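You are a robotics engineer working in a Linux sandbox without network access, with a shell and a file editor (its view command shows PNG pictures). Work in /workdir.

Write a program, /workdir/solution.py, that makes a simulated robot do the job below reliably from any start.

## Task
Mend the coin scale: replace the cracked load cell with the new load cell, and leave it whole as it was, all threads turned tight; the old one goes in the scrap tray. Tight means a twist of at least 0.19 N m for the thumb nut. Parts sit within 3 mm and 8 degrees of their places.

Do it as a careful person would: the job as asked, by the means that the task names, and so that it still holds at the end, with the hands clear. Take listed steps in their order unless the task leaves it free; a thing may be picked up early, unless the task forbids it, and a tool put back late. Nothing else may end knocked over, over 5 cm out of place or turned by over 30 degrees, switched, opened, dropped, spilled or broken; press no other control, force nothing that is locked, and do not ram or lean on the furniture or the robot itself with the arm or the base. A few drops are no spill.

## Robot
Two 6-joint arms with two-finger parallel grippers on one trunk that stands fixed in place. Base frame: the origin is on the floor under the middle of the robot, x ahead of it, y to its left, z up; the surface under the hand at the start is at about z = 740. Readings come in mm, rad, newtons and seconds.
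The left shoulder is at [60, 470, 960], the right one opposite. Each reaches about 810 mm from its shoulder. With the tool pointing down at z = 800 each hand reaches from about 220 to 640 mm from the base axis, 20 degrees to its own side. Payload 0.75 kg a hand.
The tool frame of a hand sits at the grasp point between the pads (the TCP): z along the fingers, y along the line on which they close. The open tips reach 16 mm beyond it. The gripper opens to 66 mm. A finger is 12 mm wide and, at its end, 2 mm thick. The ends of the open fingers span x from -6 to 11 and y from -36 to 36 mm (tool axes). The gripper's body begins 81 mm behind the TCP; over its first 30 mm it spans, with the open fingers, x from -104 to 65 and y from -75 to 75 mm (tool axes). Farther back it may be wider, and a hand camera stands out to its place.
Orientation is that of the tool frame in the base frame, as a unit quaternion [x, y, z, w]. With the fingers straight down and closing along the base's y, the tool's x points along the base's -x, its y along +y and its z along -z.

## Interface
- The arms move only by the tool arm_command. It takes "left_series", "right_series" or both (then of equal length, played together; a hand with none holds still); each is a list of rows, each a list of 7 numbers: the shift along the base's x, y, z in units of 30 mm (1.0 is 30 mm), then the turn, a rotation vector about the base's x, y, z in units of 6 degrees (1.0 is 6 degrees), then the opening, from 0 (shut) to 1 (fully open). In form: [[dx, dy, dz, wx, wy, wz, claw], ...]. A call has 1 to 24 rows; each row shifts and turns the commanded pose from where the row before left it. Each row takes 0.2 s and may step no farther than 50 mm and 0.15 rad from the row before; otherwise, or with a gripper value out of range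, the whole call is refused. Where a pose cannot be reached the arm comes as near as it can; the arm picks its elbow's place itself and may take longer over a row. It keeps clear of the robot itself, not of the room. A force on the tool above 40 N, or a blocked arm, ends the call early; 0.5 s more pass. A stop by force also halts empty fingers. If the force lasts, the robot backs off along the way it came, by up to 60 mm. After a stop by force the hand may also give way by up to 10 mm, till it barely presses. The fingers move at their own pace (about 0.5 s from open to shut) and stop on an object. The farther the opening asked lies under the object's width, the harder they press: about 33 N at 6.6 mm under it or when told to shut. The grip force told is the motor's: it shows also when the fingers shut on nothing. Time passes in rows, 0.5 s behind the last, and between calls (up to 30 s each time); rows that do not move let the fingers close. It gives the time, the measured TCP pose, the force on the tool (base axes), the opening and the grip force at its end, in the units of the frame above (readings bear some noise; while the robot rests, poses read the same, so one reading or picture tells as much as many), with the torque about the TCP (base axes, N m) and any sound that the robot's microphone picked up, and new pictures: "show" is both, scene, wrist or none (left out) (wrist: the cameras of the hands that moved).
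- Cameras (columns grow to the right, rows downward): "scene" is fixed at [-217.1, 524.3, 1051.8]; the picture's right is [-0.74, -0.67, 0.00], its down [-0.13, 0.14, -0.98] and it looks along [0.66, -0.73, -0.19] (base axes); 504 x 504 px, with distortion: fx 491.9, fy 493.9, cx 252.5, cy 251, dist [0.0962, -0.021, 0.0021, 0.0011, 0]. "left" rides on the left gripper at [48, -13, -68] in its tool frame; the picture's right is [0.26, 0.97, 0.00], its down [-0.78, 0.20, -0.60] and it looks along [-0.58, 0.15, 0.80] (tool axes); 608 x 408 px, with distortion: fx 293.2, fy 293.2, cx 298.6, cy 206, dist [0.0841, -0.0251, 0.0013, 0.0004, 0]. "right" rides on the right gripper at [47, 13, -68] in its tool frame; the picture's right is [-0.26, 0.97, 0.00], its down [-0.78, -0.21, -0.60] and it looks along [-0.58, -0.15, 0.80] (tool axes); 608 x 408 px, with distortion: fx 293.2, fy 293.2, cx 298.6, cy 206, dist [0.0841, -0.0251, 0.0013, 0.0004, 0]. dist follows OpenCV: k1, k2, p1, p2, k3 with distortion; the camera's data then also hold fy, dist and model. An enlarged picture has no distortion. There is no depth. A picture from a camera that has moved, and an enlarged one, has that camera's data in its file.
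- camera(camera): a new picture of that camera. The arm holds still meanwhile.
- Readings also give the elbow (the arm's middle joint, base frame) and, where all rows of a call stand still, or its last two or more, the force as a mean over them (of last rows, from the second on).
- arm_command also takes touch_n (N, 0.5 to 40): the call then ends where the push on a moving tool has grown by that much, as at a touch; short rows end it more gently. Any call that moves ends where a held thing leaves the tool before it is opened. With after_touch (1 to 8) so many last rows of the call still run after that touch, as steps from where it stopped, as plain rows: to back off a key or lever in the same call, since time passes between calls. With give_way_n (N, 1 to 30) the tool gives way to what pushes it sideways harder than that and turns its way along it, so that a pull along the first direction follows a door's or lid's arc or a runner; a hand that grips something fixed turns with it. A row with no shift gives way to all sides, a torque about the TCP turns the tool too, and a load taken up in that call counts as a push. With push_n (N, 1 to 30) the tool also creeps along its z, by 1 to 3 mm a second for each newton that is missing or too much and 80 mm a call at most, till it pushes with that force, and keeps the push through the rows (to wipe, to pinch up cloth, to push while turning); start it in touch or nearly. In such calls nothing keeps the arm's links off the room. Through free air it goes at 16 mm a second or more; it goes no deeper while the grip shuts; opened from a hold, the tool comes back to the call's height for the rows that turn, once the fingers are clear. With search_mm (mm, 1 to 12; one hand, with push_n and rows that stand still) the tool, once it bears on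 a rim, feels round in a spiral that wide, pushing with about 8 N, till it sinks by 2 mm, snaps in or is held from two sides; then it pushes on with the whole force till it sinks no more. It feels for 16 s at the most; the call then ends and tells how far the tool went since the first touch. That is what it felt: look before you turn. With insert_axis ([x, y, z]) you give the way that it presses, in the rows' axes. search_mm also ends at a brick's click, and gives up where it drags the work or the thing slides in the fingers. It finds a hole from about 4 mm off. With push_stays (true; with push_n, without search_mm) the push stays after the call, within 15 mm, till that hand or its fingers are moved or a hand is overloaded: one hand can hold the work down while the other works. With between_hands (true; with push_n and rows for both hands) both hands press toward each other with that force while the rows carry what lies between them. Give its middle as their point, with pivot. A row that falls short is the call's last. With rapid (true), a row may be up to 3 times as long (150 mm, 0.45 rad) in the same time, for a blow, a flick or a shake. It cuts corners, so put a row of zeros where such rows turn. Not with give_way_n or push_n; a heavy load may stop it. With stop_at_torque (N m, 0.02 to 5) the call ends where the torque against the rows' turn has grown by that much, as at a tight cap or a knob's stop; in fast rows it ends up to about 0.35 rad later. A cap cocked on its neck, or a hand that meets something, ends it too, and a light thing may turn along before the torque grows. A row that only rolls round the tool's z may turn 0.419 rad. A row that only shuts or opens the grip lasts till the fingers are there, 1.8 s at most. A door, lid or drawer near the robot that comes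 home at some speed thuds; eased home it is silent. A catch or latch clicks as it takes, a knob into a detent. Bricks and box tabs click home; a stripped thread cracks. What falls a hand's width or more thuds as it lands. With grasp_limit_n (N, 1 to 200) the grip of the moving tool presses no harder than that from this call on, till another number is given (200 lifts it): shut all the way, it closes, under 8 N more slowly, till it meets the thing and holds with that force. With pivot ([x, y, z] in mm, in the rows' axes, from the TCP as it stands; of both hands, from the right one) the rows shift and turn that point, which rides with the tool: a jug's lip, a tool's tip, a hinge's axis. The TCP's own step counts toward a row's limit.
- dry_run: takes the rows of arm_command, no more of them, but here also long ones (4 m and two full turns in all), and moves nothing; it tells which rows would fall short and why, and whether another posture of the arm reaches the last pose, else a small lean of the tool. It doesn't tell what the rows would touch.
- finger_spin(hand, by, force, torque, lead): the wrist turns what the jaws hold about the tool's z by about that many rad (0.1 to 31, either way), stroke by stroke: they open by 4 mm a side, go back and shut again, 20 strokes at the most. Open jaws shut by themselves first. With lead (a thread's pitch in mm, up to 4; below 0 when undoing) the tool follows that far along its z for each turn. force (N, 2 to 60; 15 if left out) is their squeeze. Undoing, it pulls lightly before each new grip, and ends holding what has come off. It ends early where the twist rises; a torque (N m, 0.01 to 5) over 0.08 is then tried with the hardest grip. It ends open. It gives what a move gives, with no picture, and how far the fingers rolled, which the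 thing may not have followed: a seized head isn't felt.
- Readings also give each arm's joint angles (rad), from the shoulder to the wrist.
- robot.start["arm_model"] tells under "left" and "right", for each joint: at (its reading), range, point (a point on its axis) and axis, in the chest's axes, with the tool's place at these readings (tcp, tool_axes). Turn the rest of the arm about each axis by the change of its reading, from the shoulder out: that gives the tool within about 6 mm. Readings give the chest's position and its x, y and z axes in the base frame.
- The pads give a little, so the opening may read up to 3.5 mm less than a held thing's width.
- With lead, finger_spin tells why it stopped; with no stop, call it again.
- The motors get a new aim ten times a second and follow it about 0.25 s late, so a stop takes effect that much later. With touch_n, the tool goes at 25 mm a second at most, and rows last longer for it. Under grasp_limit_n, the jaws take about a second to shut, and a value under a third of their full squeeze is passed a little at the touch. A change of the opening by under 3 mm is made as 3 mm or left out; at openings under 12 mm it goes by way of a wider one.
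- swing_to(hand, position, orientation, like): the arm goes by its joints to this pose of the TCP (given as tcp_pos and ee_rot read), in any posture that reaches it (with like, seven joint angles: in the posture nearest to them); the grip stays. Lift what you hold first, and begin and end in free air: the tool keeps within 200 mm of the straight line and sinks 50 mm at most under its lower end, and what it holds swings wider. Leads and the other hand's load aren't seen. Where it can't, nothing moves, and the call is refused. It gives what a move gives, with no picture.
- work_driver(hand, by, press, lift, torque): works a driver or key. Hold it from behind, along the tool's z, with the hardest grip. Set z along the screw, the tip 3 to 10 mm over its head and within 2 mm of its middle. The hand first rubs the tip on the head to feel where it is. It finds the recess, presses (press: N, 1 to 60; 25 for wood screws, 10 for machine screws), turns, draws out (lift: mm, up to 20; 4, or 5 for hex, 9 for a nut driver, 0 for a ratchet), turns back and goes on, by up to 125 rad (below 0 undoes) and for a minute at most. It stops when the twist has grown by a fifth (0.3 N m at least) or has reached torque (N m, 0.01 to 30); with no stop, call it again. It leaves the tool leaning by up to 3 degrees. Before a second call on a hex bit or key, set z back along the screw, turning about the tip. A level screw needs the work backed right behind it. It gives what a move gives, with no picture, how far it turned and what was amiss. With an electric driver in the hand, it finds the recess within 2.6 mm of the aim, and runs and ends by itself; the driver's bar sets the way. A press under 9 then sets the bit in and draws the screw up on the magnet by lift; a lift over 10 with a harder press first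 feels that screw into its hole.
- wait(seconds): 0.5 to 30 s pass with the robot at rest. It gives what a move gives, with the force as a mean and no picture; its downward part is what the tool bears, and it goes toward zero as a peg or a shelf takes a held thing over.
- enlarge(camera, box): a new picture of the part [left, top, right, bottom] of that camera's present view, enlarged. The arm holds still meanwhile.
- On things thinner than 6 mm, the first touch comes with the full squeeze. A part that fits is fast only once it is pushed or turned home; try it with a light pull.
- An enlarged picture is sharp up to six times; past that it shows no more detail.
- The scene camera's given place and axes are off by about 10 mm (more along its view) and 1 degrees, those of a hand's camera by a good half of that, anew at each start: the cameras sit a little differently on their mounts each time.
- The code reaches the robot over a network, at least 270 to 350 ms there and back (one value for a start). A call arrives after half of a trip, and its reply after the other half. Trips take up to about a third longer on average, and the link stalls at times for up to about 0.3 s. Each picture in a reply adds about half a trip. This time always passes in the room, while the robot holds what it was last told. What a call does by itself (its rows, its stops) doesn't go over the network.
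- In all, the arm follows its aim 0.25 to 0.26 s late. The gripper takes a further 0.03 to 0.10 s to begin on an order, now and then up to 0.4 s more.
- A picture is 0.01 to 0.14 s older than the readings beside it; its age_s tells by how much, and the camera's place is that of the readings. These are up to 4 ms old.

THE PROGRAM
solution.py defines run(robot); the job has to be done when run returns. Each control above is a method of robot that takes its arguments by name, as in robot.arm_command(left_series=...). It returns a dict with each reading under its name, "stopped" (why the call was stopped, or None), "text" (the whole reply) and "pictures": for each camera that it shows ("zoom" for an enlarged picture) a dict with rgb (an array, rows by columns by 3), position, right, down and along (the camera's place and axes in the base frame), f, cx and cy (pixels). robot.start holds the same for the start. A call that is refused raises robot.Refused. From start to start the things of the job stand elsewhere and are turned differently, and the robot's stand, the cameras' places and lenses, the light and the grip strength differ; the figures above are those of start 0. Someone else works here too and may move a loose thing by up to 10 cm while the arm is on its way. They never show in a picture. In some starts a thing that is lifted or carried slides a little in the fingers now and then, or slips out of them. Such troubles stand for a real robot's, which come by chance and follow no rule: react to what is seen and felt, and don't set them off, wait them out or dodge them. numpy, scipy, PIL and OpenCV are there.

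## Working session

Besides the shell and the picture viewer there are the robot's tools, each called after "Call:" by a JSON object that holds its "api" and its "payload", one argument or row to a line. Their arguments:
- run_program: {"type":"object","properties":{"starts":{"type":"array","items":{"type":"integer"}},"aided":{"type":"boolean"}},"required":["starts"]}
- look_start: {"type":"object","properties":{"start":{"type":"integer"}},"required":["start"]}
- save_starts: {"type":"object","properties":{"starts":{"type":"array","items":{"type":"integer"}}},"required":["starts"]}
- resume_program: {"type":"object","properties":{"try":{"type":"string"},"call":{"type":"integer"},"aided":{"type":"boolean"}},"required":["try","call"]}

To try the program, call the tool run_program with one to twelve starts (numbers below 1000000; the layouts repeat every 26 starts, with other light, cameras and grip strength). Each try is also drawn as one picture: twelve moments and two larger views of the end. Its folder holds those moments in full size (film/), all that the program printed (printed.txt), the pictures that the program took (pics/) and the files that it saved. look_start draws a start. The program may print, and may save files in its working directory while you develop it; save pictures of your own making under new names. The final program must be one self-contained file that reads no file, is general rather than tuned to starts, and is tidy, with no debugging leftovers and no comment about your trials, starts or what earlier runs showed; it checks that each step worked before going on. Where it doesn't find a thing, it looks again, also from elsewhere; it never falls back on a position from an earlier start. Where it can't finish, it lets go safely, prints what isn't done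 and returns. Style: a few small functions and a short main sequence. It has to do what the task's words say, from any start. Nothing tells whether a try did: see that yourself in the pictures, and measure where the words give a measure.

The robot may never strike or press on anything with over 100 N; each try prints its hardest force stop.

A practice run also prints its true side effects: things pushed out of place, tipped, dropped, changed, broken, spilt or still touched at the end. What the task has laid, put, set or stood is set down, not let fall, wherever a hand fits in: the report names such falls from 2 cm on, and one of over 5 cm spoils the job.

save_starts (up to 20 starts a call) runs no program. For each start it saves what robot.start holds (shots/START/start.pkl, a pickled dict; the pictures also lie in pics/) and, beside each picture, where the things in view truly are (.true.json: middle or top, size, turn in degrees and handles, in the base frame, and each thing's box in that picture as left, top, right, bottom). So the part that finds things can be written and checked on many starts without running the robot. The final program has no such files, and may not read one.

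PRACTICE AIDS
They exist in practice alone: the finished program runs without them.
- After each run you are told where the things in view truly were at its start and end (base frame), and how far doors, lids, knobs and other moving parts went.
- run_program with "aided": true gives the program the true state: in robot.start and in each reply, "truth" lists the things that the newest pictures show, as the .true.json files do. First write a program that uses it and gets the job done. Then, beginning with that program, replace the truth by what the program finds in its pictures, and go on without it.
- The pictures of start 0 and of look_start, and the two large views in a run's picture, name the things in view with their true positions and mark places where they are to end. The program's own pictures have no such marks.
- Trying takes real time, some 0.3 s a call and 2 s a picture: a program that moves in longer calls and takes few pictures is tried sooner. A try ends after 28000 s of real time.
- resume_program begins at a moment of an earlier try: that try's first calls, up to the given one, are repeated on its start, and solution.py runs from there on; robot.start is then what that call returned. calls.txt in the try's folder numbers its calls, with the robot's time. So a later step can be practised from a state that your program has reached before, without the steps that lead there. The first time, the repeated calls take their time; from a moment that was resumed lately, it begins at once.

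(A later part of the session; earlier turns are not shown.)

```bash
cd /workdir; cat src/30_photo.py src/40_arm.py
```

```text
# ---------------------------------------------------------------- finding a known shape in a picture

FAINT, PAD = 0.015, 90
# Tests on the logs of green over red, of green over blue, and of the brightness over the board's.
COLOURS = {'board': lambda a, b, c: np.hypot(a - 0.08, b - 0.27) < 0.11,
           'wood': lambda a, b, c: np.hypot(a + 0.27, b - 0.36) < 0.16,
           'green': lambda a, b, c: (a > 0.25) & (b > 0.08),
           'blue': lambda a, b, c: (a > 0.2) & (b < -0.15) & (c > -0.9),
           'brass': lambda a, b, c: (b > 0.45) & (a < -0.05),
           'red': lambda a, b, c: (a < -0.35) & (b < 0.25),
           'grey': lambda a, b, c: np.hypot(a, b) < 0.2,
           'black': lambda a, b, c: c < -0.35}


class Photo:
    """A picture; poses here are in the camera's axes (right, down, along)."""

    def __init__(self, picture):
        self.rgb = np.asarray(picture['rgb'])
        self.size = np.array(self.rgb.shape[1::-1])
        self.focus = np.array([picture['f'], picture.get('fy', picture['f'])])
        self.middle = np.array([picture['cx'], picture['cy']])
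        self.dist = np.array(picture.get('dist', np.zeros(5)), float)
        self.told = np.eye(4)
        self.told[:3] = np.column_stack([picture[k] for k in ('right', 'down', 'along', 'position')])
        self.told[:3, :3] = Rotation.from_matrix(self.told[:3, :3]).as_matrix()
        self.smooth = cv2.GaussianBlur(self.rgb.astype(np.float32), (0, 0), 0.8)
        level = cv2.GaussianBlur(self.smooth, (0, 0), 6) + 30
        gx, gy = (cv2.Sobel(self.smooth, cv2.CV_32F, *d, scale=1 / 8) / level for d in ((1, 0), (0, 1)))
        self.slopes = np.dstack([(gx * gx).mean(2), (gx * gy).mean(2), (gy * gy).mean(2)])
        red, green, blue = np.moveaxis(np.log(self.smooth + 12), 2, 0)
        self.tint, self.maps = np.dstack([green - red, green - blue, green]), {}
        board = np.hypot(green - red - 0.08, green - blue - 0.27) < 0.16
        self.tint -= np.median(self.tint[board], 0) - [0.08, 0.27, 0] if board.sum() > 5000 else [0, 0, 4.9]

    def colour(self, name):
        return COLOURS[name](*np.moveaxis(self.tint, 2, 0))

    def cover(self, blockers):
        """The pixels that these (shape, pose, margin) cover."""
        mask = np.zeros(self.rgb.shape[:2], np.uint8)
        for points in (carry(T, corners) for shape, T, _ in blockers for corners in shape.corners):
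            if points[:, 2].min() > 2:
                cv2.fillConvexPoly(mask, cv2.convexHull(self.project(points).astype(np.int32)), 1)
        return cv2.dilate(mask, np.ones((9, 9), np.uint8)) > 0

    def project(self, points):
        xy = points[:, :2] / points[:, 2:].clip(1)
        r2 = (xy ** 2).sum(1, keepdims=True).clip(None, 2)
        k1, k2, p1, p2 = self.dist[:4]
        xy = xy * (1 + k1 * r2 + k2 * r2 ** 2 + 2 * (xy @ [p2, p1]).clip(-1, 1)[:, None]) + r2 * [p2, p1]
        return xy * self.focus + self.middle

    def rays(self, pixels):
        K = np.array([[self.focus[0], 0, self.middle[0]], [0, self.focus[1], self.middle[1]], [0, 0, 1]])
        xy = cv2.undistortPoints(np.array(pixels, float).reshape(-1, 1, 2), K, self.dist).reshape(-1, 2)
        return np.c_[xy, np.ones(len(xy))]

    def inside(self, pixels, border=3):
        return ((pixels > border) & (pixels < self.size - 1 - border)).all(-1)

    @staticmethod
    def edginess(slopes, nx, ny):
        """The tone's slope across the direction (nx, ny), less that along it."""
        xx, xy, yy = np.moveaxis(slopes, -1, 0)
        across = (xx * nx * nx + 2 * xy * nx * ny + yy * ny * ny).clip(0)
        return (np.sqrt(across) - 1.5 * np.sqrt((xx + yy - across).clip(0))).clip(0)

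    def profile(self, pixels, normals, offsets):
        grid = (pixels[:, None] + normals[:, None] * offsets[:, None]).astype(np.float32)
        slopes = cv2.remap(self.slopes, grid[..., 0], grid[..., 1], cv2.INTER_CUBIC)
        return self.edginess(slopes, normals[:, :1], normals[:, 1:])

    def edge_maps(self, blur):
        """How near each pixel is to an edge, for twelve directions of the edge."""
        if blur not in self.maps:
            maps = []
            for a in np.arange(12) * np.pi / 12:
                e = self.edginess(self.slopes, np.cos(a), np.sin(a)).astype(np.float32) ** 2
                e = cv2.dilate(e / (e + FAINT ** 2), np.ones((3, 3)))
                maps.append(cv2.GaussianBlur(e, (0, 0), blur) - 0.6 * cv2.GaussianBlur(e, (0, 0), 3 * blur + 2))
            self.maps[blur] = np.pad(np.array(maps), ((0, 0), (PAD, PAD), (PAD, PAD)))
        return self.maps[blur]

    def outline(self, shape, T, blockers=()):
        """The shape's visible edge points, with their pixels, normals and weights."""
        index = shape.seen_from(inv(T)[:3, 3])
        points = carry(T, shape.points[index])
        pixels = self.project(points)
        keep = self.inside(pixels) & (points[:, 2] > 20)
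        for other, U, margin in blockers:
            keep[keep] = ~other.hides(inv(U)[:3, 3], carry(inv(U), points[keep]), margin)
        index, pixels = index[keep], pixels[keep]
        along = 10 * (self.project(carry(T, shape.points[index] + 0.1 * shape.steps[index])) - pixels)
        length = norm(along, axis=1) + 1e-9
        return shape.points[index], pixels, along[:, ::-1] * [1, -1] / length[:, None], (length / 4).clip(None, 1.5)


def scan(photo, shape, T, blockers, reach, blur=2):
    """Slide the shape's outline over the picture; gives the best score and that shift in pixels."""
    _, pixels, normals, weights = photo.outline(shape, T, blockers)
    if len(pixels) < 12:
        return 0, np.zeros(2)
    maps, reach = photo.edge_maps(blur), int(min(reach, PAD - 2)) // 2 * 2
    bins = np.round(np.arctan2(normals[:, 1], normals[:, 0]) * 12 / np.pi).astype(int) % 12
    total = np.zeros((reach + 1, reach + 1), np.float32)
    for (u, v), b, w in zip(np.round(pixels).astype(int) + PAD, bins, weights.astype(np.float32)):
        total += w * maps[b, v - reach:v + reach + 1:2, u - reach:u + reach + 1:2]
    v, u = np.unravel_index(total.argmax(), total.shape)
    return total.max() / (weights.sum() + 10), np.array([u, v]) * 2.0 - reach


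def edge_pull(photo, shape, T, outline, width):
    """Normal equations that draw the outline onto the edges within about width pixels of it."""
    points, pixels, normals, weights = outline
    offsets = np.arange(-np.ceil(2.5 * width + 1), np.ceil(2.5 * width + 1) + 0.1, 0.5)
    e = photo.profile(pixels, normals, offsets)
    before, here, after = e[:, :-2], e[:, 1:-1], e[:, 2:]
    where = offsets[1:-1] + 0.25 * (after - before) / (2 * here - before - after).clip(1e-6)
    likely = ((here > before) & (here >= after)) * here ** 2 / (here ** 2 + FAINT ** 2)
    likely = likely * np.sqrt(here / (here + 4 * FAINT)) * np.exp(-0.5 * (where / width).clip(-9, 9) ** 2)
    total = likely.sum(1)
    miss = (likely * where.clip(-99, 99)).sum(1) / (total + 1e-9)
    w = weights * total / (total + 0.1) / width ** 2
    moves = [T @ pose(d[:3], d[3:]) for d in 0.01 * np.eye(6)]
    J = np.column_stack([((photo.project(carry(M, points)) - pixels) * normals).sum(1) * 100 for M in moves])
    support = (weights * (total / (total + 0.1))).sum()
    return J.T @ (J * w[:, None]), J.T @ (w * miss), support / (weights.sum() + 5)


def settle(views, T, guess, spread, widths=(4, 3, 2, 2, 1.4, 1.4, 1, 1, 0.8, 0.8)):
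    """Fit one pose to views (photo, shape, blockers), held near guess by spread (own axes; mm, degrees).

    Gives the pose, the share of the outline that found an edge, and the pose's covariance."""
    prior = np.diag(1 / np.square(spread, dtype=float))
    outlines = None
    for k, width in enumerate(widths):
        if k % 3 == 0:
            outlines = [photo.outline(shape, T, blockers) for photo, shape, blockers in views]
        H, g, shares = prior.copy(), prior @ six(inv(T) @ guess), [0]
        for (photo, shape, _), (points, _, normals, weights) in zip(views, outlines):
            if len(points) > 5:
                outline = points, photo.project(carry(T, points)), normals, weights
                h, pull, share = edge_pull(photo, shape, T, outline, width)
                H, g, shares = H + h, g + pull, shares + [share]
        step = np.linalg.solve(H, g)
        T = T @ pose(step[:3], step[3:])
    return T, sum(shares) / len(views), inv(H)


def find(photo, shape, guess, blockers, spread, reach=0):
    """Fit a shape near its guessed pose, also after sliding it by up to reach pixels."""
    starts = [guess]
    if reach > 4:
        depth = carry(guess, shape.points)[:, 2].mean()
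        starts.append(pose(np.r_[scan(photo, shape, guess, blockers, reach)[1] * depth / photo.focus, 0]) @ guess)
    return max((settle([(photo, shape, blockers)], T, guess, spread) for T in starts), key=lambda fit: fit[1])


def blobs(mask, least):
    """The middles of the mask's largest patches."""
    mask = cv2.morphologyEx(mask.astype(np.uint8), cv2.MORPH_OPEN, np.ones((3, 3), np.uint8))
    _, _, stats, middles = cv2.connectedComponentsWithStats(mask)
    areas = stats[1:, cv2.CC_STAT_AREA]
    return [middles[k + 1] for k in np.argsort(-areas)[:6] if areas[k] >= least]


def hunt(photo, view, shape, anchor, pixels, blockers, spread):
    """Fits of an upright shape, turned any way, whose point anchor shows near one of the pixels."""
    camera, tries = inv(view), []
    for pixel in pixels:
        ray = camera[:3, :3] @ photo.rays([pixel])[0]
        if ray[2] < -0.3:
            depth = (anchor[2] - camera[2, 3]) / ray[2]
            for yaw in range(0, 360, 8):
                T = view @ at(*(camera[:2, 3] + depth * ray[:2]), 0, yaw) @ at(-anchor[0], -anchor[1])
                score, shift = scan(photo, shape, T, blockers, 26, 3)
                tries.append((score, pose(np.r_[shift * depth / photo.focus, 0]) @ T))
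    best = sorted(tries, key=lambda t: -t[0])[:6]
    widths = (8, 6, 4, 3, 2, 2, 1.4, 1, 1)
    return sorted((settle([(photo, shape, blockers)], T, T, spread, widths) for _, T in best), key=lambda fit: -fit[1])
# ---------------------------------------------------------------- an arm

JOINTS = [0, 1, 3, 4, 5, 6]
PLAY = np.array([3.6, 8.5, 3.8, 1.2, 0, 3.6]) / 1000
DROOP = np.array([0, 4.5, 2.3, 0, 0, 0]) / 1e5
LASTING = np.r_[0.03, 0.015, 0.015, 0.05, 0.05, 0.05, 30, 30, 10, 0.4, 0.4, 5, 1.2, 1.2, 1.2, 0.4, 0.4, 0.4]
PASSING = np.r_[0.7, 0.7, 0.7, 0.2, 0.2, 0.2]


class Trouble(Exception):
    """A step did not work."""


def skew(v):
    return np.array([[0, -v[2], v[1]], [v[2], 0, -v[0]], [-v[1], v[0], 0]])


class Arm:
    """An arm that learns its errors from pictures; its poses are the tool's, in the scale's axes.

    The errors are the joints' offsets, those of the base and the tool, and a rest that fades with travel."""

    def __init__(self, robot, name):
        self.robot, self.name, self.side = robot, name, 1 if name == 'left' else -1
        model = robot.start['arm_model'][name]
        chest = pose(robot.start['chest position'])
        chest[:3, :3] = Rotation.from_matrix(np.transpose(robot.start['chest axes'])).as_matrix()
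        self.zero, self.limits = np.array(model['at'])[JOINTS], np.array(model['range'])[JOINTS]
        self.pivots, axes = carry(chest, model['point'])[JOINTS], np.array(model['axis'])[JOINTS] @ chest[:3, :3].T
        self.axes = axes / norm(axes, axis=1, keepdims=True)
        self.home = chest @ pose(model['tcp'], Rotation.from_matrix(np.transpose(model['tool_axes'])).as_rotvec(True))
        self.base, self.errors, self.doubt = np.eye(4), np.zeros(24), np.diag(np.r_[LASTING, PASSING] ** 2)
        self.q, self.sag, self.lag, self.opening = self.zero, np.zeros(6), np.zeros(6), 66
        self.read(robot.start)
        self.aim, self.mount = self.aim_for(self.q), None

    def forward(self, q):
        """The tool's pose by the motors, and how it changes with each joint."""
        T, axes, pivots = np.eye(4), [], []
        for axis, pivot, angle in zip(self.axes, self.pivots, np.degrees(q - self.zero)):
            axes.append(T[:3, :3] @ axis)
            pivots.append(carry(T, pivot))
            turn = pose(pivot, axis * angle)
            turn[:3, 3] -= turn[:3, :3] @ pivot
            T = T @ turn
        T = T @ self.home
        return T, np.vstack([np.cross(axes, T[:3, 3] - pivots).T, np.degrees(axes).T])

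    def inverse(self, goal, q):
        weight = np.array([1, 1, 1, 3, 3, 3.0])
        for _ in range(25):
            T, J = self.forward(q)
            miss, J = gap(T, goal) * weight, J * weight[:, None]
            if norm(miss) < 0.01:
                break
            step = np.linalg.solve(J.T @ J + 5 * np.eye(6), J.T @ miss)
            q = q + step / max(1, np.abs(step[:5]).max() / 0.4)
            q[2] = max(q[2], 0.1)
        return np.r_[q[:5], (q[5] + np.pi) % (2 * np.pi) - np.pi]

    def placed(self, q, errors=None):
        offsets, base, tool, rest = (self.errors if errors is None else errors).reshape(4, 6)
        return nudged(pose(base[:3], base[3:]) @ self.base @ self.forward(q + offsets)[0] @ pose(tool[:3], tool[3:]), rest)

    def solve(self, goal, seed=None):
        offsets, base, tool, rest = self.errors.reshape(4, 6)
        goal = inv(pose(base[:3], base[3:]) @ self.base) @ nudged(goal, -rest) @ inv(pose(tool[:3], tool[3:]))
        return self.inverse(goal, (self.q if seed is None else seed) + offsets) - offsets

    def strain(self, goal):
        """How near to the end of its reach the arm is at this pose: 0 is easy, inf is beyond it."""
        wrist = carry(inv(self.base), carry(goal, (0, 0, -200)))
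        if norm(wrist - self.pivots[1]) > 640:
            return np.inf
        q = self.solve(goal)
        room = np.minimum(q - self.limits[:, 0], self.limits[:, 1] - q)
        if room[2] < 0.3 or room.min() < 0.12:
            return np.inf
        return max(0, 0.75 - room[2]) ** 2 * 20

    @property
    def now(self):
        return self.placed(self.q)

    @property
    def view(self):
        """Takes the scale's axes to the camera's."""
        return self.mount @ inv(self.now)

    def read(self, reply):
        told = pose(reply[self.name + '_tcp_pos'], Rotation.from_quat(reply[self.name + '_ee_rot']).as_rotvec(True))
        q = self.inverse(told, np.array(reply[self.name + '_joint angles'])[JOINTS])
        fade = np.r_[np.ones(18), np.full(6, np.exp(-norm(q - self.q) / 0.4))]
        self.errors = self.errors * fade
        self.doubt = self.doubt * np.outer(fade, fade) + np.diag(
            np.r_[LASTING * 0.003, PASSING] ** 2 * (1 - fade[-1] ** 2))
        self.q, self.reply, self.width = q, reply, reply[self.name + '_gripper_width']
        self.force, self.moment = (np.array(reply[self.name + k]) for k in ('_contact_force', '_moment'))

    def sensitivity(self):
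        steps = np.diag(np.r_[LASTING, PASSING] / 100)
        return np.column_stack([gap(self.now, self.placed(self.q, self.errors + s)) / s.sum() for s in steps])

    def learn(self, seen, noise):
        """Take in a sighting of the tool's pose, with its covariance; one that is far off is refused."""
        H, miss = self.sensitivity(), gap(self.now, seen)
        spread = inv(H @ self.doubt @ H.T + noise)
        if miss @ spread @ miss > 80:
            return False
        gain = self.doubt @ H.T @ spread
        self.errors, self.doubt = self.errors + gain @ miss, self.doubt - gain @ H @ self.doubt
        self.doubt = (self.doubt + self.doubt.T) / 2
        return True

    def photo(self):
        return Photo(self.robot.camera(camera=self.name)['pictures'][self.name])

    def aim_for(self, q):
        """What to ask of the soft joints so that they come to rest at q."""
        return q + DROOP * self.forward(q)[1][2] + self.sag + self.lag

    def follow(self, path, free=True, **options):
        """Run through these joint angles, leading each joint by its friction; gives the reason for a stop."""
        rows, last = [], self.q
        for q in path:
            self.lag = np.clip(self.lag + 3 * (q - last), -PLAY, PLAY)
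            aim = self.aim_for(q)
            step = gap(self.forward(self.aim)[0], self.forward(aim)[0])
            count = int(max(norm(step[:3]) / 48, norm(step[3:]) / 8.3)) + 1
            rows += [[*(step[:3] / 30 / count), *(step[3:] / 6 / count), self.opening / 66]] * count
            self.aim, last = aim, q
        for first in range(0, len(rows), 24):
            reply = self.robot.arm_command(**{self.name + '_series': rows[first:first + 24]}, **options)
            self.read(reply)
            if reply['stopped']:
                self.aim = self.aim_for(self.q)
                return reply['stopped']
        if free:
            self.sag = np.clip(self.sag + 0.6 * (last - self.q), -0.08, 0.08)
        return None

    def line(self, start, goal, pace=30):
        """Joint angles along a straight line, with a soft start and end."""
        first = self.solve(start)
        last = self.solve(goal, first)
        count = int(1.4 * max(norm(gap(start, goal)[:3]) / pace, np.abs(last - first)[[0, 3, 4, 5]].sum() / 0.12)) + 1
        path = []
        for t in (1 - np.cos(np.arange(1, count + 1) / count * np.pi)) / 2:
            q = first + t * (last - first)
            T = self.placed(q)
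            T[:3, 3] = start[:3, 3] + t * (goal[:3, 3] - start[:3, 3])
            path.append(self.solve(T, q))
        return path

    def move(self, *goals, pace=30, **options):
        path = [q for a, b in zip((self.now,) + goals, goals) for q in self.line(a, b, pace)]
        return self.follow(path, **options)

    def trim(self, goal, within=1.0, tries=4):
        """Creep up on a pose in free air."""
        for _ in range(tries):
            if norm(gap(self.now, goal) * [1, 1, 0.5, 0.7, 0.7, 0.7]) < within:
                return
            self.follow([self.solve(goal)])

    def open(self, width, **options):
        self.opening = min(width, 66)
        self.read(self.robot.arm_command(**{self.name + '_series': [[0] * 6 + [self.opening / 66]] * 2}, **options))
```

```bash
cd /workdir; cat src/50_bench.py src/60_skills.py
```

```text
# ---------------------------------------------------------------- what lies on the bench

class Thing:
    """A loose thing; its pose is in the scale's axes, or in the tool's while an arm holds it."""

    def __init__(self, name, shape, colour, mark, width=0, yaws=(), spots=(0,), low=0, seat=None):
        self.name, self.shape, self.colour, self.mark = name, shape, colour, mark
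        self.width, self.yaws, self.spots, self.low = width, yaws, spots, low
        self.pose, self.seated, self.holder = seat, seat is not None, None

    def looks_right(self, photo, T, blockers):
        """Whether the thing's mark has its colour in the picture, as far as it shows."""
        points = carry(T, self.mark)
        pixels = photo.project(points)
        u, v = pixels[photo.inside(pixels) & ~hidden(points, blockers)].round().astype(int).T
        return len(u) < 4 or photo.colour(self.colour)[v, u].mean() > 0.35


def hidden(points, blockers):
    """Which points, in the camera's axes, lie behind one of the blockers."""
    behind = points[:, 2] < 20
    for shape, T, margin in blockers:
        behind |= shape.hides(inv(T)[:3, 3], carry(inv(T), points), margin)
    return behind


def upright(x, y, z, yaw=0, lean=0):
    """A tool pose whose camera looks along yaw, with the fingers leaning that way."""
    return at(x, y, z, yaw) @ pose(turn=(0, -lean, 0)) @ DOWN


class Bench:
    CELLS = np.stack(np.meshgrid(np.arange(-188, 100, 4.0), np.arange(-368, 370, 4.0), [0], indexing='ij'), -1)[:, :, 0]

    def __init__(self, robot):
        self.arms = [Arm(robot, 'left'), Arm(robot, 'right')]
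        self.free = np.zeros(self.CELLS.shape[:2], bool)
        cell = dict(width=22, yaws=(90, -90), spots=(22, 10, -22), low=5)
        self.old = Thing('cracked load cell', CELL, 'grey', ring(0, 45, 22, 8, 5, 3), seat=at(0, 27, 28), **cell)
        self.new = Thing('new load cell', CELL, 'green', ring(0, -30, 22, 7.5, 11.5, 6), **cell)
        self.plate = Thing('clamp plate', PLATE, 'blue', ring(0, 0, 9, 12, 10, 8), 28, (0, 180), low=2.5,
                           seat=at(0, STUD_Y, 50))
        self.nuts = [Thing('thumb nut', NUT, 'brass', circle(0, 0, 12.4, 9), 26, range(-180, 180, 15), low=3,
                           seat=at(x, STUD_Y, 59)) for x in (-STUD_X, STUD_X)]
        self.carrier = Thing('scoop carrier', CARRIER, 'black', ring(0, 0, 20, 10, 24, 9), 30, (90, -90), low=5,
                             seat=at(0, -25, 50))
        self.scoop = Thing('coin scoop', SCOOP, 'grey', ring(0, 0, 24, 14, 30, 12), 56, (90, -90), low=13,
                           seat=at(0, -25, 62.3))
        self.tray = Thing('scrap tray', TRAY, 'red', ring(0, 0, 28, 36, 80, 30))
        self.things = [self.old, self.new, self.plate, *self.nuts, self.carrier, self.scoop, self.tray]

    def lying(self, but=()):
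        return [t for t in self.things if t.pose is not None and not t.holder and t not in but]

    def blockers(self, arm, but=()):
        """What may hide things from this arm's camera, the scale's base aside."""
        view = arm.view
        held = [(t.shape, arm.mount @ t.pose, 1.5) for t in self.things if t.holder is arm and t not in but]
        return ([(fingers(round(arm.width)), arm.mount, 1.0)] + held
                + [(t.shape, view @ t.pose, 0.3) for t in self.lying(but)])

    def sight_scale(self, arm, photo, start=None):
        """Correct the arm's errors by the scale as the picture shows it."""
        seated = [t for t in self.things if t.seated]
        shape = joined([(BASE, np.eye(4))] + [(t.shape, t.pose) for t in seated])
        lever, H = np.eye(6), arm.sensitivity()
        lever[:3, 3:] = -np.radians(skew(arm.now[:3, 3]))
        doubt = np.sqrt(np.diag(inv(lever) @ H @ arm.doubt @ H.T @ inv(lever).T))
        T, share, cover = find(photo, shape, arm.view if start is None else start, self.blockers(arm, seated),
                               3 * doubt + [2, 2, 2, 0.5, 0.5, 0.5], 8 + 6 * norm(doubt[:3]))
        noise = 4 * lever @ cover @ lever.T + np.diag(np.square([0.1, 0.1, 0.1, 0.04, 0.04, 0.04]))
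        return share > 0.5 and arm.learn(inv(T) @ arm.mount, noise)

    def chart(self, arm, photo):
        """Note which of the board's cells the picture shows bare."""
        points = carry(arm.view, self.CELLS.reshape(-1, 3))
        pixels = photo.project(points)
        index = np.flatnonzero(photo.inside(pixels) & (points[:, 2] > 0.4 * norm(points, axis=1)) & (points[:, 2] < 400))
        u, v = pixels[index].round().astype(int).T
        shown = ~photo.cover(self.blockers(arm) + [(BASE, arm.view, 0)])[v, u]
        self.free.flat[index[shown]] = photo.colour('board')[v, u][shown]

    def look(self, arm):
        photo = arm.photo()
        photo.fixed = self.sight_scale(arm, photo)
        self.chart(arm, photo)
        return photo

    def spot(self, arm, photo, thing, spread, reach=0):
        """Fit a thing near where it was last known; tells whether it is there."""
        frame = arm.mount if thing.holder else arm.view
        blockers = self.blockers(arm, [thing]) + [(BASE, arm.view, -1)]
        T, share, _ = find(photo, thing.shape, frame @ thing.pose, blockers, spread, reach)
        if share < 0.5 or not thing.looks_right(photo, T, blockers):
            return False
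        thing.pose = inv(frame) @ T
        return True

    def discover(self, arm, photo, thing):
        """Look for a thing anywhere in the picture."""
        blockers = self.blockers(arm, [thing]) + [(BASE, arm.view, -1)]
        pixels = blobs(photo.colour(thing.colour) & ~photo.cover(blockers), 40)
        anchor = thing.mark.mean(0)
        for T, share, _ in hunt(photo, arm.view, thing.shape, anchor, pixels, blockers, (20, 20, 5, 4, 4, 15)):
            whole = len(photo.outline(thing.shape, T, blockers)[0]) / len(thing.shape.seen_from(inv(T)[:3, 3]))
            if share > 0.55 and whole > 0.7 and thing.looks_right(photo, T, blockers):
                thing.pose = inv(arm.view) @ T
                return True
        return False


# ---------------------------------------------------------------- getting to know the bench

def rest(arm):
    """Take the hand up and out of the other one's way."""
    goal = arm.base @ upright(270, 450 * arm.side, 970, -30 * arm.side)
    if norm(gap(arm.now, goal)[:3]) > 60:
        arm.move(raised(arm.now, max(0, 130 - arm.now[2, 3])), goal)


def calibrate_camera(arm):
    """Find the camera's true place on the hand from the fingers in its pictures."""
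    views = []
    for width in (15, 40, 66):
        arm.open(width)
        photo = arm.photo()
        views.append((photo, fingers(arm.width, 8), ()))
    told, fits = inv(photo.told) @ arm.forward(arm.q)[0], []
    for depth in range(-24, 25, 6):
        T = at(z=depth) @ told
        shift = scan(*views[-1][:2], T, (), 60, 3)[1]
        T = pose(np.r_[shift * (97 + depth) / photo.focus, 0]) @ T
        fits.append(settle(views, T, told, (6, 6, 6, 0.5, 0.5, 0.5), (8, 6, 4, 3, 2, 2, 1.4, 1, 1)))
    T, share, _ = max(fits, key=lambda fit: fit[1])
    if share > 0.5:
        arm.mount = T
    return share > 0.5


def find_scale(bench, arm):
    """Look for the scale by its blue plate, and move the arm's axes to it."""
    photo = arm.photo()
    shape = joined([(BASE, np.eye(4))] + [(t.shape, t.pose) for t in bench.things if t.seated])
    blockers = [(fingers(66), arm.mount, 1.0)]
    pixels = blobs(photo.colour('blue') & ~photo.cover(blockers), 25)
    for T, share, _ in hunt(photo, arm.view, shape, (0, STUD_Y, 57), pixels, blockers, (30, 30, 30, 6, 6, 10))[:1]:
        if share > 0.6:
            found = inv(arm.view) @ T
            arm.base = inv(at(*found[:2, 3], 0, yaw_of(found))) @ arm.base
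            return bench.sight_scale(arm, photo, T)
    return False


def get_bearings(bench, arm):
    calibrated = False
    for x, y, yaw in ((370, 120, -40), (390, 20, 0), (370, 200, -10), (400, 40, -70), (300, 100, -20)):
        arm.move(arm.base @ upright(x, y * arm.side, 970, yaw * arm.side, 5))
        calibrated = calibrated or calibrate_camera(arm)
        if calibrated and find_scale(bench, arm):
            return
    raise Trouble(f'the {arm.name} camera did not find the scale')


def viewpoints(arm):
    """Poses from which this arm's camera sees its side of the board."""
    poses = [upright(x, y * arm.side, z, yaw * arm.side, lean) for x, y, z, yaw, lean in (
        (-120, 20, 190, 0, -10), (-60, 90, 150, -60, 10), (10, 200, 180, -100, -10), (-30, 230, 220, -30, -10),
        (-140, 220, 230, 0, -10))]
    return [T for T in poses if arm.strain(T) < np.inf]


def survey(bench):
    """Let each arm learn its errors, chart the board, and find the new cell and the tray."""
    for arm in bench.arms:
        arm.base = at(z=-749)
        rest(arm)
    for arm in bench.arms[::-1]:
        get_bearings(bench, arm)
        for T in viewpoints(arm):
            arm.move(T)
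            photo = bench.look(arm)
            for thing in (bench.new, bench.tray):
                if thing.pose is None:
                    bench.discover(arm, photo, thing)
        rest(arm)
# ---------------------------------------------------------------- planning a grip and a way

LEANS = (0, 8, -8, 16, -16, 24, -24, 30, -30)


def obstacles(bench, but=()):
    return [(BASE, np.eye(4))] + [(t.shape, t.pose) for t in bench.lying(but)]


def clashes(bench, arm, T, width, but):
    """Whether the hand at this pose would touch the board, a thing, the robot's stand or what stands behind."""
    for part, margin in ((fingers(min(width, 66)), 1.5), (PALM, 6)):
        points = carry(T, part.points)
        x, _, z = carry(inv(arm.base), points).T
        if points[:, 2].min() < margin or BEHIND.holds(points, 0) or ((x < 200) & (z < 850)).any():
            return True
        for shape, P in obstacles(bench, but):
            if shape.holds(carry(inv(P), points), margin) or part.holds(carry(inv(T) @ P, shape.points), margin):
                return True
    return False


def grips(thing):
    """Ways to hold a thing, as (cost, the tool's pose in the thing's axes)."""
    for lean in LEANS:
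        for yaw in thing.yaws:
            for rank, spot in enumerate(thing.spots):
                T = upright(0, 0, 0, yaw, lean)
                x, y, _ = carry(T, (0, 0, 12))
                yield abs(lean) / 10 + 0.7 * rank, at(-x, spot - y, thing.low - carry(T, FINGER[:2])[:, 2].min()) @ T


def grip_cost(bench, arm, thing, grip, place):
    """What it costs to hold the thing at a place, and above it; inf where the arm cannot."""
    T = place @ grip
    strain = arm.strain(raised(T, min(45, max(20, 88 - place[2, 3]))))
    return strain if strain < np.inf and not clashes(bench, arm, T, thing.width + 14, [thing]) else np.inf


def plan(bench, thing, places, arms=None):
    """The best (cost, arm, grip) that serves at all these places."""
    best = np.inf, None, None
    for arm in arms or bench.arms:
        for cost, grip in grips(thing):
            for place in places:
                if cost < best[0]:
                    cost += grip_cost(bench, arm, thing, grip, place)
            if cost < best[0]:
                best = cost, arm, grip
    return best


def free_places(bench, thing, yaw=0):
    """Places on the board where the thing would lie well clear of all else."""
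    free = bench.free.astype(np.uint8)
    for shape, P in obstacles(bench, [thing]):
        corners = (carry(P, shape.points)[:, :2] - bench.CELLS[0, 0, :2]) / 4
        cv2.fillConvexPoly(free, cv2.convexHull(corners[:, ::-1].round().astype(np.int32)), 0)
    half = (np.abs(carry(at(yaw=yaw), thing.shape.points)[:, :2]).max(0) + 22) // 4
    room = cv2.erode(free, np.ones((2 * half + 1).astype(int), np.uint8), borderType=cv2.BORDER_CONSTANT, borderValue=0)
    return [at(*point, yaw) for point in bench.CELLS[::3, ::3][room[::3, ::3] > 0]]


def lowest(bench, arm, T):
    """The height of the lowest point of the hand and its load, at the tool pose T."""
    points = [FINGER[:2]] + [carry(t.pose, t.shape.points) for t in bench.things if t.holder is arm]
    return carry(T, np.vstack(points))[:, 2].min()


def travel(bench, arm, goal):
    """Go up, across and down to a pose, clear of all that lies along the way."""
    start = arm.now
    points = np.vstack([carry(P, shape.points) for shape, P in obstacles(bench)])
    way = np.linspace(start[:2, 3], goal[:2, 3], 20)
    apart = norm(points[:, None, :2] - way, axis=2).min(1)
    span = 90 if any(t.holder is arm for t in bench.things) else 50
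    ceiling = max(30, (points[:, 2] - 0.5 * (apart - span).clip(0)).max()) + 12
    stops = [raised(T, max(0, ceiling - lowest(bench, arm, T))) for T in (start, goal)]
    if norm(gap(start, goal)[:2]) < 15 and norm(gap(start, goal)[3:]) < 10:
        stops = []
    if arm.move(*[T for T in stops if min(norm(gap(T, start)), norm(gap(T, goal))) > 1], goal):
        raise Trouble('the hand met something on its way')


# ---------------------------------------------------------------- taking and setting down

LYING, HELD = (8, 8, 2, 1.5, 1.5, 8), (3, 3, 3, 4, 4, 4)


def above(thing, grip, clearance):
    """The tool's pose on the way to a grip, with the fingertips that far above the thing."""
    return raised(thing.pose @ grip, thing.shape.points[:, 2].max() - thing.low + clearance)


def take(bench, arm, thing, grip):
    """Close the fingers on a thing."""
    arm.opening = min(66, thing.width + 14)
    travel(bench, arm, above(thing, grip, 14))
    for clearance in (5, None):
        photo = bench.look(arm)
        if not thing.seated and not bench.spot(arm, photo, thing, LYING, 30):
            raise Trouble(f'the {thing.name} is not where it was')
        goal = above(thing, grip, clearance) if clearance else thing.pose @ grip
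        arm.move(goal, pace=12)
        arm.trim(goal, 1.3)
    arm.open(0)
    if abs(arm.width - thing.width + 1.5) > 3:
        raise Trouble(f'the fingers missed the {thing.name}')
    thing.pose, thing.holder, thing.seated = inv(arm.now) @ thing.pose, arm, False


def lift(bench, arm, thing, height):
    arm.move(raised(arm.now, height), pace=8, free=False)
    if not bench.spot(arm, bench.look(arm), thing, HELD, 12):
        raise Trouble(f'the {thing.name} is not in the hand')


def release(bench, arm, thing):
    thing.pose, thing.holder = arm.now @ thing.pose, None
    arm.follow([arm.q], free=False)
    arm.open(thing.width + 12)
    arm.move(raised(arm.now, thing.shape.points[:, 2].max() - thing.low + 14), pace=15)


def set_down(bench, arm, thing, place):
    travel(bench, arm, raised(place, 12) @ inv(thing.pose))
    bench.spot(arm, bench.look(arm), thing, HELD, 12)
    arm.move(raised(place, -4) @ inv(thing.pose), pace=5, free=False)
    release(bench, arm, thing)
    bench.spot(arm, bench.look(arm), thing, LYING, 20)


def parking(bench, arm, thing, grip):
    """A free place near by, if possible not in front of the scale, where the hands pass things on."""
    def cost(place):
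        x, y, _ = place[:3, 3]
        return np.hypot(x, y - here[1, 3]) + 150 * (x < -70 and abs(y) < 130)
    here = arm.now @ thing.pose if thing.holder else thing.pose
    for place in sorted(free_places(bench, thing, yaw_of(here)), key=cost):
        if grip_cost(bench, arm, thing, grip, place) < 1:
            return place
    raise Trouble(f'there is no room for the {thing.name}')


def put_aside(bench, thing):
    _, arm, grip = plan(bench, thing, [thing.pose])
    for other in bench.arms:
        if other is not arm:
            rest(other)
    place = parking(bench, arm, thing, grip)
    take(bench, arm, thing, grip)
    lift(bench, arm, thing, 25)
    set_down(bench, arm, thing, place)
```

```bash
cd /workdir; cat dev/log.py exp/e7.py tools/build.py tools/show.py tools/dev.py; ls runs; nproc; free -g
```

```text
# ================================================================ development only
import pickle,time,os,traceback,base64,zlib
np.set_printoptions(suppress=True,precision=2,linewidth=220)
_f=open('log.txt','w');LOG=[];CALL=[0,0.0];TRUTH={}
def say(*a): print('[%d %.0fs]'%tuple(CALL),*a,file=_f,flush=True)
class Spy:
    def __init__(s,r): s._r=r;s.start=r.start;s.Refused=r.Refused
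    def __getattr__(s,n):
        f=getattr(s._r,n)
        def g(**kw):
            CALL[0]+=1;r=f(**kw);CALL[1]=r.get('clock',CALL[1])
            t=r.get('truth')
            if t: TRUTH['t']=t if isinstance(t,list) else t['things']
            if n in('camera','enlarge'): LOG.append(dict(kind='shot',call=CALL[0]))
            if n not in('arm_command','camera','wait','enlarge') or r.get('stopped') or 'sound' in r.get('text',''): say(n,{k:v for k,v in kw.items() if 'series' not in k},'->',' | '.join(l for l in r['text'].split('\n') if not l.startswith(('left_','right_','chest','clock'))))
            return r
        return g
def truth(name):
    return [t for t in TRUTH.get('t',[]) if t['name']==name]
def s6(T): return np.r_[T[:3,3],turn_of(at(yaw=-yaw_of(T))@T)[:2],yaw_of(T)]
def wrap(cls,name,after):
    f=getattr(cls,name) if cls else globals()[name]
    def g(*a,**k):
        r=f(*a,**k);after(r,*a,**k);return r
    if cls: setattr(cls,name,g)
    else: globals()[name]=g
FIT=[None]
def _photo(r,arm): r.call=CALL[0];r.hand=arm.name
wrap(Arm,'photo',_photo)
def _find(r,photo,shape,guess,blockers,spread,reach=0):
    FIT[0]=r;LOG.append(dict(kind='fit',call=photo.call,hand=photo.hand,T=r[0],guess=guess,share=r[1],px=photo.outline(shape,r[0],blockers)[1].astype(np.float32),px0=photo.outline(shape,guess,blockers)[1].astype(np.float32),spread=spread,reach=reach))
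wrap(None,'find',_find)
_learn=Arm.learn
def learn(arm,seen,noise):
    m=gap(arm.now,seen);ok=_learn(arm,seen,noise);say('  scale',arm.name,'share %.2f'%FIT[0][1],'miss',m,'sd',np.sqrt(np.diag(noise)),'' if ok else 'REFUSED');return ok
Arm.learn=learn
def _sight(r,bench,arm,photo,start=None):
    if not r: say('  scale not seen, share %.2f'%FIT[0][1],len(LOG[-1]['px']))
    LOG.append(dict(kind='look',call=photo.call,hand=arm.name,view=arm.view,mount=arm.mount,q=arm.q,width=arm.width,things=[(t.name,t.pose,t.holder and t.holder.name,t.seated) for t in bench.things],truth=TRUTH.get('t')))
wrap(Bench,'sight_scale',_sight)
def _spot(r,bench,arm,photo,thing,*a,**k):
    L=LOG[-1];say('  spot',thing.name,'held' if thing.holder else '',r,'share %.2f'%FIT[0][1],'n',len(L['px']),'moved',six(inv(L['guess'])@L['T']),'at',s6(arm.now@thing.pose if thing.holder else thing.pose))
wrap(Bench,'spot',_spot)
def _disc(r,bench,arm,photo,thing): say('  discover',thing.name,r,s6(thing.pose) if r else '')
wrap(Bench,'discover',_disc)
def _hunt(r,photo,view,shape,anchor,pixels,blockers,spread):
    say('  hunt',len(pixels),[round(f[1],2) for f in r])
    if r: LOG.append(dict(kind='fit',call=photo.call,hand=photo.hand,T=r[0][0],guess=r[0][0],share=r[0][1],px=photo.outline(shape,r[0][0],blockers)[1],px0=np.array(pixels)))
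wrap(None,'hunt',_hunt)
def _follow(r,arm,path,free=True,**o):
    g=arm.placed(path[-1]);say('move',arm.name,len(path),'to',g[:3,3],'err',gap(g,arm.now),'dq',((arm.q-path[-1])*1000).round(1),'F',arm.force,'M',arm.moment,'w',arm.width,o or '',r or '')
wrap(Arm,'follow',_follow)
def _open(r,arm,width,**o): say('open',arm.name,width,'->',arm.width,arm.reply[arm.name+'_grasp_force'],'F',arm.force,'M',arm.moment,'at',arm.now[:3,3])
wrap(Arm,'open',_open)
def snapshot(bench,tag):
    S=dict(arms=[{k:v for k,v in a.__dict__.items() if k not in('robot','reply')} for a in bench.arms],free=bench.free,things=[{k:(v and v.name if k=='holder' else v) for k,v in t.__dict__.items() if k in('pose','seated','holder','grip')} for t in bench.things],call=CALL[0])
    LOG.append(dict(kind='snap',tag=tag,call=CALL[0],state=S));say('=== snapshot',tag)
def restore(bench,blob):
    S=pickle.loads(zlib.decompress(base64.b64decode(blob)))
    for a,d in zip(bench.arms,S['arms']): a.__dict__.update(d)
    bench.free=S['free'];CALL[0]=S['call']
    for t,d in zip(bench.things,S['things']):
        t.__dict__.update(d);t.holder=t.holder and [a for a in bench.arms if a.name==t.holder][0]
def harness(main):
    def run(robot):
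        t=time.process_time()
        try: main(Spy(robot))
        except Exception: say(traceback.format_exc());print(traceback.format_exc()[-600:])
        finally: say('cpu',time.process_time()-t);pickle.dump(LOG,open('log.pkl','wb'))
    return run
def _plan(r,bench,thing,places,arms=None):
    if r[1]: say('PLAN',thing.name,'cost %.2f'%r[0],r[1].name,'grip at',r[2][:3,3],'z',r[2][:3,2],'x',r[2][:3,0])
    else: say('PLAN',thing.name,'none')
wrap(None,'plan',_plan)
@harness
def run(robot):
    bench=Bench(robot)
    survey(bench)
    snapshot(bench,'surveyed')
    put_aside(bench,bench.scoop);snapshot(bench,'scoop')
    put_aside(bench,bench.carrier);snapshot(bench,'carrier')
    cv2.imwrite('free.png',bench.free.astype(np.uint8)*255)
    a=bench.arms[0];nut=bench.nuts[0]
    grip=at(0,0,20)@upright(0,0,0,-45)
    take(bench,a,nut,grip);snapshot(bench,'nut')
    bench.look(a)
    r=robot.finger_spin(hand='left',by=-12,force=25,lead=-1,torque=0.6);a.read(r);say(a.now[:3,3],a.width)
    bench.look(a)
"""build.py [exp.py] [run tag]  -> solution.py; without arguments the final program"""
import sys,glob,pickle,zlib,base64
parts=[open(f).read().strip('\n') for f in sorted(glob.glob('/workdir/src/*.py'))]
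if len(sys.argv)>1:
    parts.append(open('/workdir/dev/log.py').read())
    if len(sys.argv)>2:
        L=pickle.load(open(glob.glob(f'/workdir/runs/{sys.argv[2]}*/log.pkl')[0],'rb'))
        e=[e for e in L if e['kind']=='snap' and e['tag']==sys.argv[3]][-1]
        parts.append('BLOB=%r'%base64.b64encode(zlib.compress(pickle.dumps(e['state']))));print('resume at call',e['call'])
    parts.append(open(sys.argv[1]).read())
open('/workdir/solution.py','w').write('\n\n\n'.join(parts)+'\n')
compile(open('/workdir/solution.py').read(),'s','exec')
"""show.py run [calls...] : overlays of the fits"""
import sys,glob,pickle,cv2,numpy as np,os
d=glob.glob(f'/workdir/runs/{sys.argv[1]}*')[0];L=pickle.load(open(d+'/log.pkl','rb'))
K=float(os.environ.get('K',1));N=int(os.environ.get('N',3));OFF=int(os.environ.get('OFF',0));RAW=os.environ.get('RAW')
shots=[e['call'] for e in L if e['kind']=='shot'];fs=sorted([f for f in glob.glob(d+'/pics/*.png') if not os.path.basename(f).startswith('000_')],key=lambda f:int(os.path.basename(f).split('_')[0]))
files=dict(zip(shots,fs[len(fs)-len(shots):]))
calls=[]
for a in sys.argv[2:]:
    if '-' in a: x,y=map(int,a.split('-'));calls+=[c for c in sorted(files) if x<=c<=y]
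    else: calls.append(int(a))
ims=[]
for c in calls:
    im=cv2.imread(files[c]);im=((im/255.)**0.8*255).astype(np.uint8);im=cv2.resize(im,None,fx=K,fy=K,interpolation=cv2.INTER_CUBIC);t=str(c)
    for i,e in enumerate([e for e in L if e['kind']=='fit' and e['call']==c]):
        t+=' %.2f'%e['share']
        if not RAW:
          for p in (e['px']+0.5)*K-0.5: cv2.circle(im,tuple(np.round(p*16).astype(int)),10,[(0,0,255),(255,0,255),(0,255,255),(255,255,0)][i%4],-1,cv2.LINE_AA,4)
    cv2.putText(im,t,(5,20),0,0.6,(0,0,0),4);cv2.putText(im,t,(5,20),0,0.6,(0,255,255),1)
    if os.environ.get('CROP'):
        x0,y0,x1,y1=[int(int(v)*K) for v in os.environ['CROP'].split(',')];im=np.ascontiguousarray(im[y0:y1,x0:x1]);cv2.putText(im,t,(5,20),0,0.6,(0,0,0),4);cv2.putText(im,t,(5,20),0,0.6,(0,255,255),1)
    ims.append(im)
H=max(i.shape[0] for i in ims);W=max(i.shape[1] for i in ims);ims=[cv2.copyMakeBorder(i,0,H-i.shape[0],0,W-i.shape[1],0) for i in ims]
while len(ims)%N: ims.append(ims[0]*0)
cv2.imwrite('/workdir/tmp/a.png',np.vstack([np.hstack(ims[i:i+N]) for i in range(0,len(ims),N)]))
import sys,glob,pickle,json,os
_src=''.join(open(f).read()+'\n\n' for f in sorted(glob.glob('/workdir/src/*.py')))
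exec(compile(_src,'srcall','exec'))
np.set_printoptions(suppress=True,precision=2,linewidth=200)
def draw(photo,items,k=2,gamma=0.8,crop=None):
    im=((photo.rgb[...,::-1]/255.)**gamma*255).astype(np.uint8)
    im=cv2.resize(im,None,fx=k,fy=k,interpolation=cv2.INTER_CUBIC)
    cols=[(0,0,255),(0,255,255),(255,0,255),(255,255,0),(0,255,0),(255,128,0),(255,255,255)]
    for i,it in enumerate(items):
        shape,T=it[:2];bl=it[2] if len(it)>2 else ()
        _,px,n,w=photo.outline(shape,T,bl)
        for p in (px+0.5)*k-0.5: cv2.circle(im,tuple(np.round(p*16).astype(int)),12,cols[i%7],-1,cv2.LINE_AA,4)
    if crop: im=im[crop[1]*k:crop[3]*k,crop[0]*k:crop[2]*k]
    return im
def tile(ims,n,out='/workdir/tmp/a.png'):
    H=max(i.shape[0] for i in ims); W=max(i.shape[1] for i in ims)
    ims=[cv2.copyMakeBorder(i,0,H-i.shape[0],0,W-i.shape[1],0) for i in ims]
    while len(ims)%n: ims.append(ims[0]*0)
    cv2.imwrite(out,np.vstack([np.hstack(ims[i:i+n]) for i in range(0,len(ims),n)]))
def label(im,t):
    im=np.ascontiguousarray(im);cv2.putText(im,str(t),(5,20),0,0.6,(0,0,0),4);cv2.putText(im,str(t),(5,20),0,0.6,(0,255,255),1);return im
def rectify(photo,T,o,ex,ey,rx,ry,k=8,grid=10,gamma=0.8):
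    """plane o+a*ex+b*ey of the frame T (->camera)"""
    a=np.arange(rx[0],rx[1],1/k);b=np.arange(ry[1],ry[0],-1/k)
    A,B=np.meshgrid(a,b);P=np.array(o)+A.reshape(-1,1)*ex+B.reshape(-1,1)*ey
    uv=photo.project(carry(T,P)).astype(np.float32).reshape(*A.shape,2)
    im=cv2.remap(((photo.rgb[...,::-1]/255.)**gamma*255).astype(np.uint8),uv[...,0],uv[...,1],cv2.INTER_CUBIC)
    ov=im.copy()
    for g in np.arange(np.ceil(rx[0]/grid)*grid,rx[1],grid):
        u=int(round((g-rx[0])*k));cv2.line(ov,(u,0),(u,im.shape[0]),(0,0,255),1);cv2.putText(im,'%g'%g,(u+2,12),0,0.4,(0,255,255),1);cv2.putText(ov,'%g'%g,(u+2,12),0,0.4,(0,255,255),1)
    for g in np.arange(np.ceil(ry[0]/grid)*grid,ry[1],grid):
        v=int(round((ry[1]-g)*k));cv2.line(ov,(0,v),(im.shape[1],v),(0,0,255),1);cv2.putText(im,'%g'%g,(2,v-2),0,0.4,(0,255,255),1);cv2.putText(ov,'%g'%g,(2,v-2),0,0.4,(0,255,255),1)
    return cv2.addWeighted(im,0.6,ov,0.4,0)
def TT(p,R):
    T=np.eye(4);T[:3,:3]=R;T[:3,3]=p;return T
def merge(items):
    class S(Shape):
        def __init__(s): pass
    m=S();m.planes=[];m.corners=[]
    m.points=np.vstack([carry(T,s.points) for s,T in items]);m.steps=np.vstack([s.steps@T[:3,:3].T for s,T in items]);m.normals=np.vstack([s.normals@T[:3,:3].T for s,T in items]);m.sharp=np.concatenate([s.sharp for s,T in items])
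    for s,T in items: m.planes+=[p@inv(T) for p in s.planes]
    return m
def lock(ph,shape,T0,c=(0,50,60),bl=(),spread=[20,20,20,5,5,5],reach=70):
    best=None;c=carry(T0,[c])[0]
    for dz in (-15,0,15):
      for rz in (-4,0,4):
        T=pose(c/norm(c)*dz+c,(0,0,rz))@pose(-c)@T0;sc,sh=scan(ph,shape,T,bl,reach,3)
        T=pose(np.r_[sh*c[2]/ph.focus[0],0])@T
        r=settle([(ph,shape,bl)],T,T0,spread,widths=(8,6,4,3,2,2,1.4,1,1))
        if best is None or r[1]>best[1]: best=r
    return best
X,Y,Z=np.eye(3)
from scipy.spatial import cKDTree
def match(photo,shape,T,bl,width):
    points,pixels,normals,weights=photo.outline(shape,T,bl)
    offsets=np.arange(-np.ceil(2.5*width+1),np.ceil(2.5*width+1)+0.1,0.5)
    e=photo.profile(pixels,normals,offsets)
    before,here,after=e[:,:-2],e[:,1:-1],e[:,2:]
    where=offsets[1:-1]+0.25*(after-before)/(2*here-before-after).clip(1e-6)
    likely=((here>before)&(here>=after))*here**2/(here**2+FAINT**2)
    likely=likely*np.sqrt(here/(here+4*FAINT))*np.exp(-0.5*(where/width).clip(-9,9)**2)
    total=likely.sum(1);miss=(likely*where.clip(-99,99)).sum(1)/(total+1e-9)
    return points,pixels,normals,weights*total/(total+0.1),miss
def bundle(build,par,free,groups,widths,sd=2.0,verbose=True):
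    """build(par)->dict of shapes; groups: [key,[photos],T,blockers]"""
    par=dict(par)
    for width in widths:
        sh=build(par);D={k:[] for k in sh}
        for f in free:
            p2=dict(par);p2[f]+=0.05;s2=build(p2)
            for k in sh:
                a,b=sh[k],s2[k];ta=a.steps/norm(a.steps,axis=1)[:,None];tb=b.steps/norm(b.steps,axis=1)[:,None]
                _,nn=cKDTree(b.points).query(a.points,k=6);d=b.points[nn]-a.points[:,None];t=tb[nn]
                d-=t*(d*t).sum(2,keepdims=True);cost=norm(d,axis=2)+5*(1-np.abs((t*ta[:,None]).sum(2)));j=cost.argmin(1);d=d[np.arange(len(d)),j];d[cost.min(1)>0.12]=0
                D[k].append(d/0.05)
        n=len(free);N=n+6*len(groups);H=np.eye(N)*1e-4;g=np.zeros(N);H[:n,:n]+=np.eye(n)/sd**2;res=[]
        for gi,G in enumerate(groups):
            key,phs,T,bl=G;tree=cKDTree(sh[key].points)
            for ph in phs:
                if len(ph.outline(sh[key],T,bl)[0])<6: continue
                pts,px,nr,w,miss=match(ph,sh[key],T,bl,width);idx=tree.query(pts)[1]
                J=np.zeros((len(pts),N))
                for i in range(n): J[:,i]=((ph.project(carry(T,pts+0.01*D[key][i][idx]))-px)*nr).sum(1)*100
                for i,d in enumerate(0.01*np.eye(6)): J[:,n+6*gi+i]=((ph.project(carry(T@pose(d[:3],d[3:]),pts))-px)*nr).sum(1)*100
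                H+=J.T@(J*w[:,None]);g+=J.T@(w*miss);res.append(np.sqrt((w*miss**2).sum()/w.sum()))
        x=np.linalg.solve(H,g)
        for i,f in enumerate(free): par[f]+=x[i]
        for gi,G in enumerate(groups): G[2]=G[2]@pose(x[n+6*gi:n+6*gi+3],x[n+6*gi+3:n+6*gi+6])
        if verbose: print(width,'rms',np.mean(res).round(3),'maxstep',np.abs(x[:n]).max().round(2),flush=True)
    s=np.sqrt(np.diag(inv(H)))
    print({f:(round(float(par[f]),2),round(float(s[i]),2)) for i,f in enumerate(free)})
    return par
def loadpic(f):
    d=json.load(open(f+'.json'));d['rgb']=cv2.imread(f+'.png')[...,::-1].copy();return Photo(d)
MOUNT0={}
for h,s in (('left',-1),('right',1)):
    M=np.eye(4);M[:3]=np.array([[-.256*s,.967,0],[-.776,-.205*s,-.596],[-.576,-.153*s,.803],[47.5,12.7*s,-67.1]]).T
    M[:3,:3]=Rotation.from_matrix(M[:3,:3]).as_matrix();MOUNT0[h]=M
def calib(h,vs):
    views=[(ph,fingers(round(w,1),8),()) for ph,w in vs];best=None
    for dz in range(-24,25,6):
        T=pose((0,0,dz))@inv(MOUNT0[h]);sc,sh=scan(views[0][0],views[0][1],T,(),60,3);T=pose(np.r_[sh*(97+dz)/293,0])@T
        r=settle(views,T,inv(MOUNT0[h]),[6,6,6,.5,.5,.5],widths=(8,6,4,3,2,2,1.4,1,1))
        if best is None or r[1]>best[1]: best=r
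    return best[0]
002_start1
004_start0
005_start13
006_start13
007_start39
008_start39
009_start39
010_start39
011_start0
011_start3
011_start6
012_start13
013_start13
014_start13
015_start13
016_start13
2
               total        used        free      shared  buff/cache   available
Mem:               3           0           3           0           0           3
Swap:              0           0           0
```

```bash
cd /workdir; ls runs/016_start13 runs/016_start13/film runs/016_start13/pics | head -120; cat runs/016_start13/calls.txt | cut -c1-160 | sed -n 40,100p
```

```text
runs/016_start13:
calls.txt
film
film.png
free.png
log.pkl
log.txt
pics
printed.txt
solution.py

runs/016_start13/film:
00_0s.png
01_17s.png
02_37s.png
03_49s.png
04_60s.png
05_80s.png
06_93s.png
07_113s.png
08_126s.png
09_141s.png
10_167s.png
11_242s.png

runs/016_start13/pics:
000_left.json
000_left.png
000_right.json
000_right.png
000_scene.json
000_scene.png
008_right.json
008_right.png
010_right.json
010_right.png
013_right.json
013_right.png
014_right.json
014_right.png
017_right.json
017_right.png
020_right.json
020_right.png
023_right.json
023_right.png
026_right.json
026_right.png
028_right.json
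028_right.png
036_left.json
036_left.png
038_left.json
038_left.png
041_left.json
041_left.png
042_left.json
042_left.png
045_left.json
045_left.png
048_left.json
048_left.png
051_left.json
051_left.png
054_left.json
054_left.png
056_left.json
056_left.png
060_left.json
060_left.png
065_left.json
065_left.png
072_left.json
072_left.png
075_left.json
075_left.png
081_left.json
081_left.png
084_left.json
084_left.png
086_left.json
086_left.png
092_left.json
092_left.png
094_left.json
094_left.png
100_left.json
100_left.png
102_left.json
102_left.png
107_left.json
107_left.png
110_left.json
110_left.png
113_left.json
113_left.png
40 102.2 s arm_command
41 102.6 s camera
42 107.7 s arm_command
43 113.0 s arm_command
44 113.4 s camera
45 115.2 s arm_command
46 116.2 s arm_command
47 117.3 s arm_command
48 117.7 s camera
49 119.6 s arm_command
50 120.7 s arm_command
51 121.8 s arm_command
52 123.8 s arm_command
53 125.7 s arm_command
54 126.1 s camera
55 130.2 s arm_command
56 130.5 s camera
57 132.8 s arm_command
58 133.9 s arm_command
59 135.3 s arm_command
60 136.8 s arm_command
61 137.1 s camera
62 141.1 s arm_command
63 141.4 s camera
64 143.1 s arm_command
65 143.4 s camera
66 145.3 s arm_command
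67 146.3 s arm_command
68 147.8 s arm_command
69 149.6 s arm_command
70 149.9 s camera
71 153.7 s arm_command
72 154.0 s camera
73 156.3 s arm_command
74 157.4 s arm_command
75 158.8 s arm_command
76 160.4 s arm_command
77 160.7 s camera
78 165.1 s arm_command
79 165.4 s camera
80 167.2 s arm_command
81 168.3 s arm_command
82 169.3 s arm_command
83 169.6 s camera
84 171.3 s arm_command
85 172.7 s arm_command
86 173.0 s camera
87 241.3 s finger_spin
88 241.7 s camera
```

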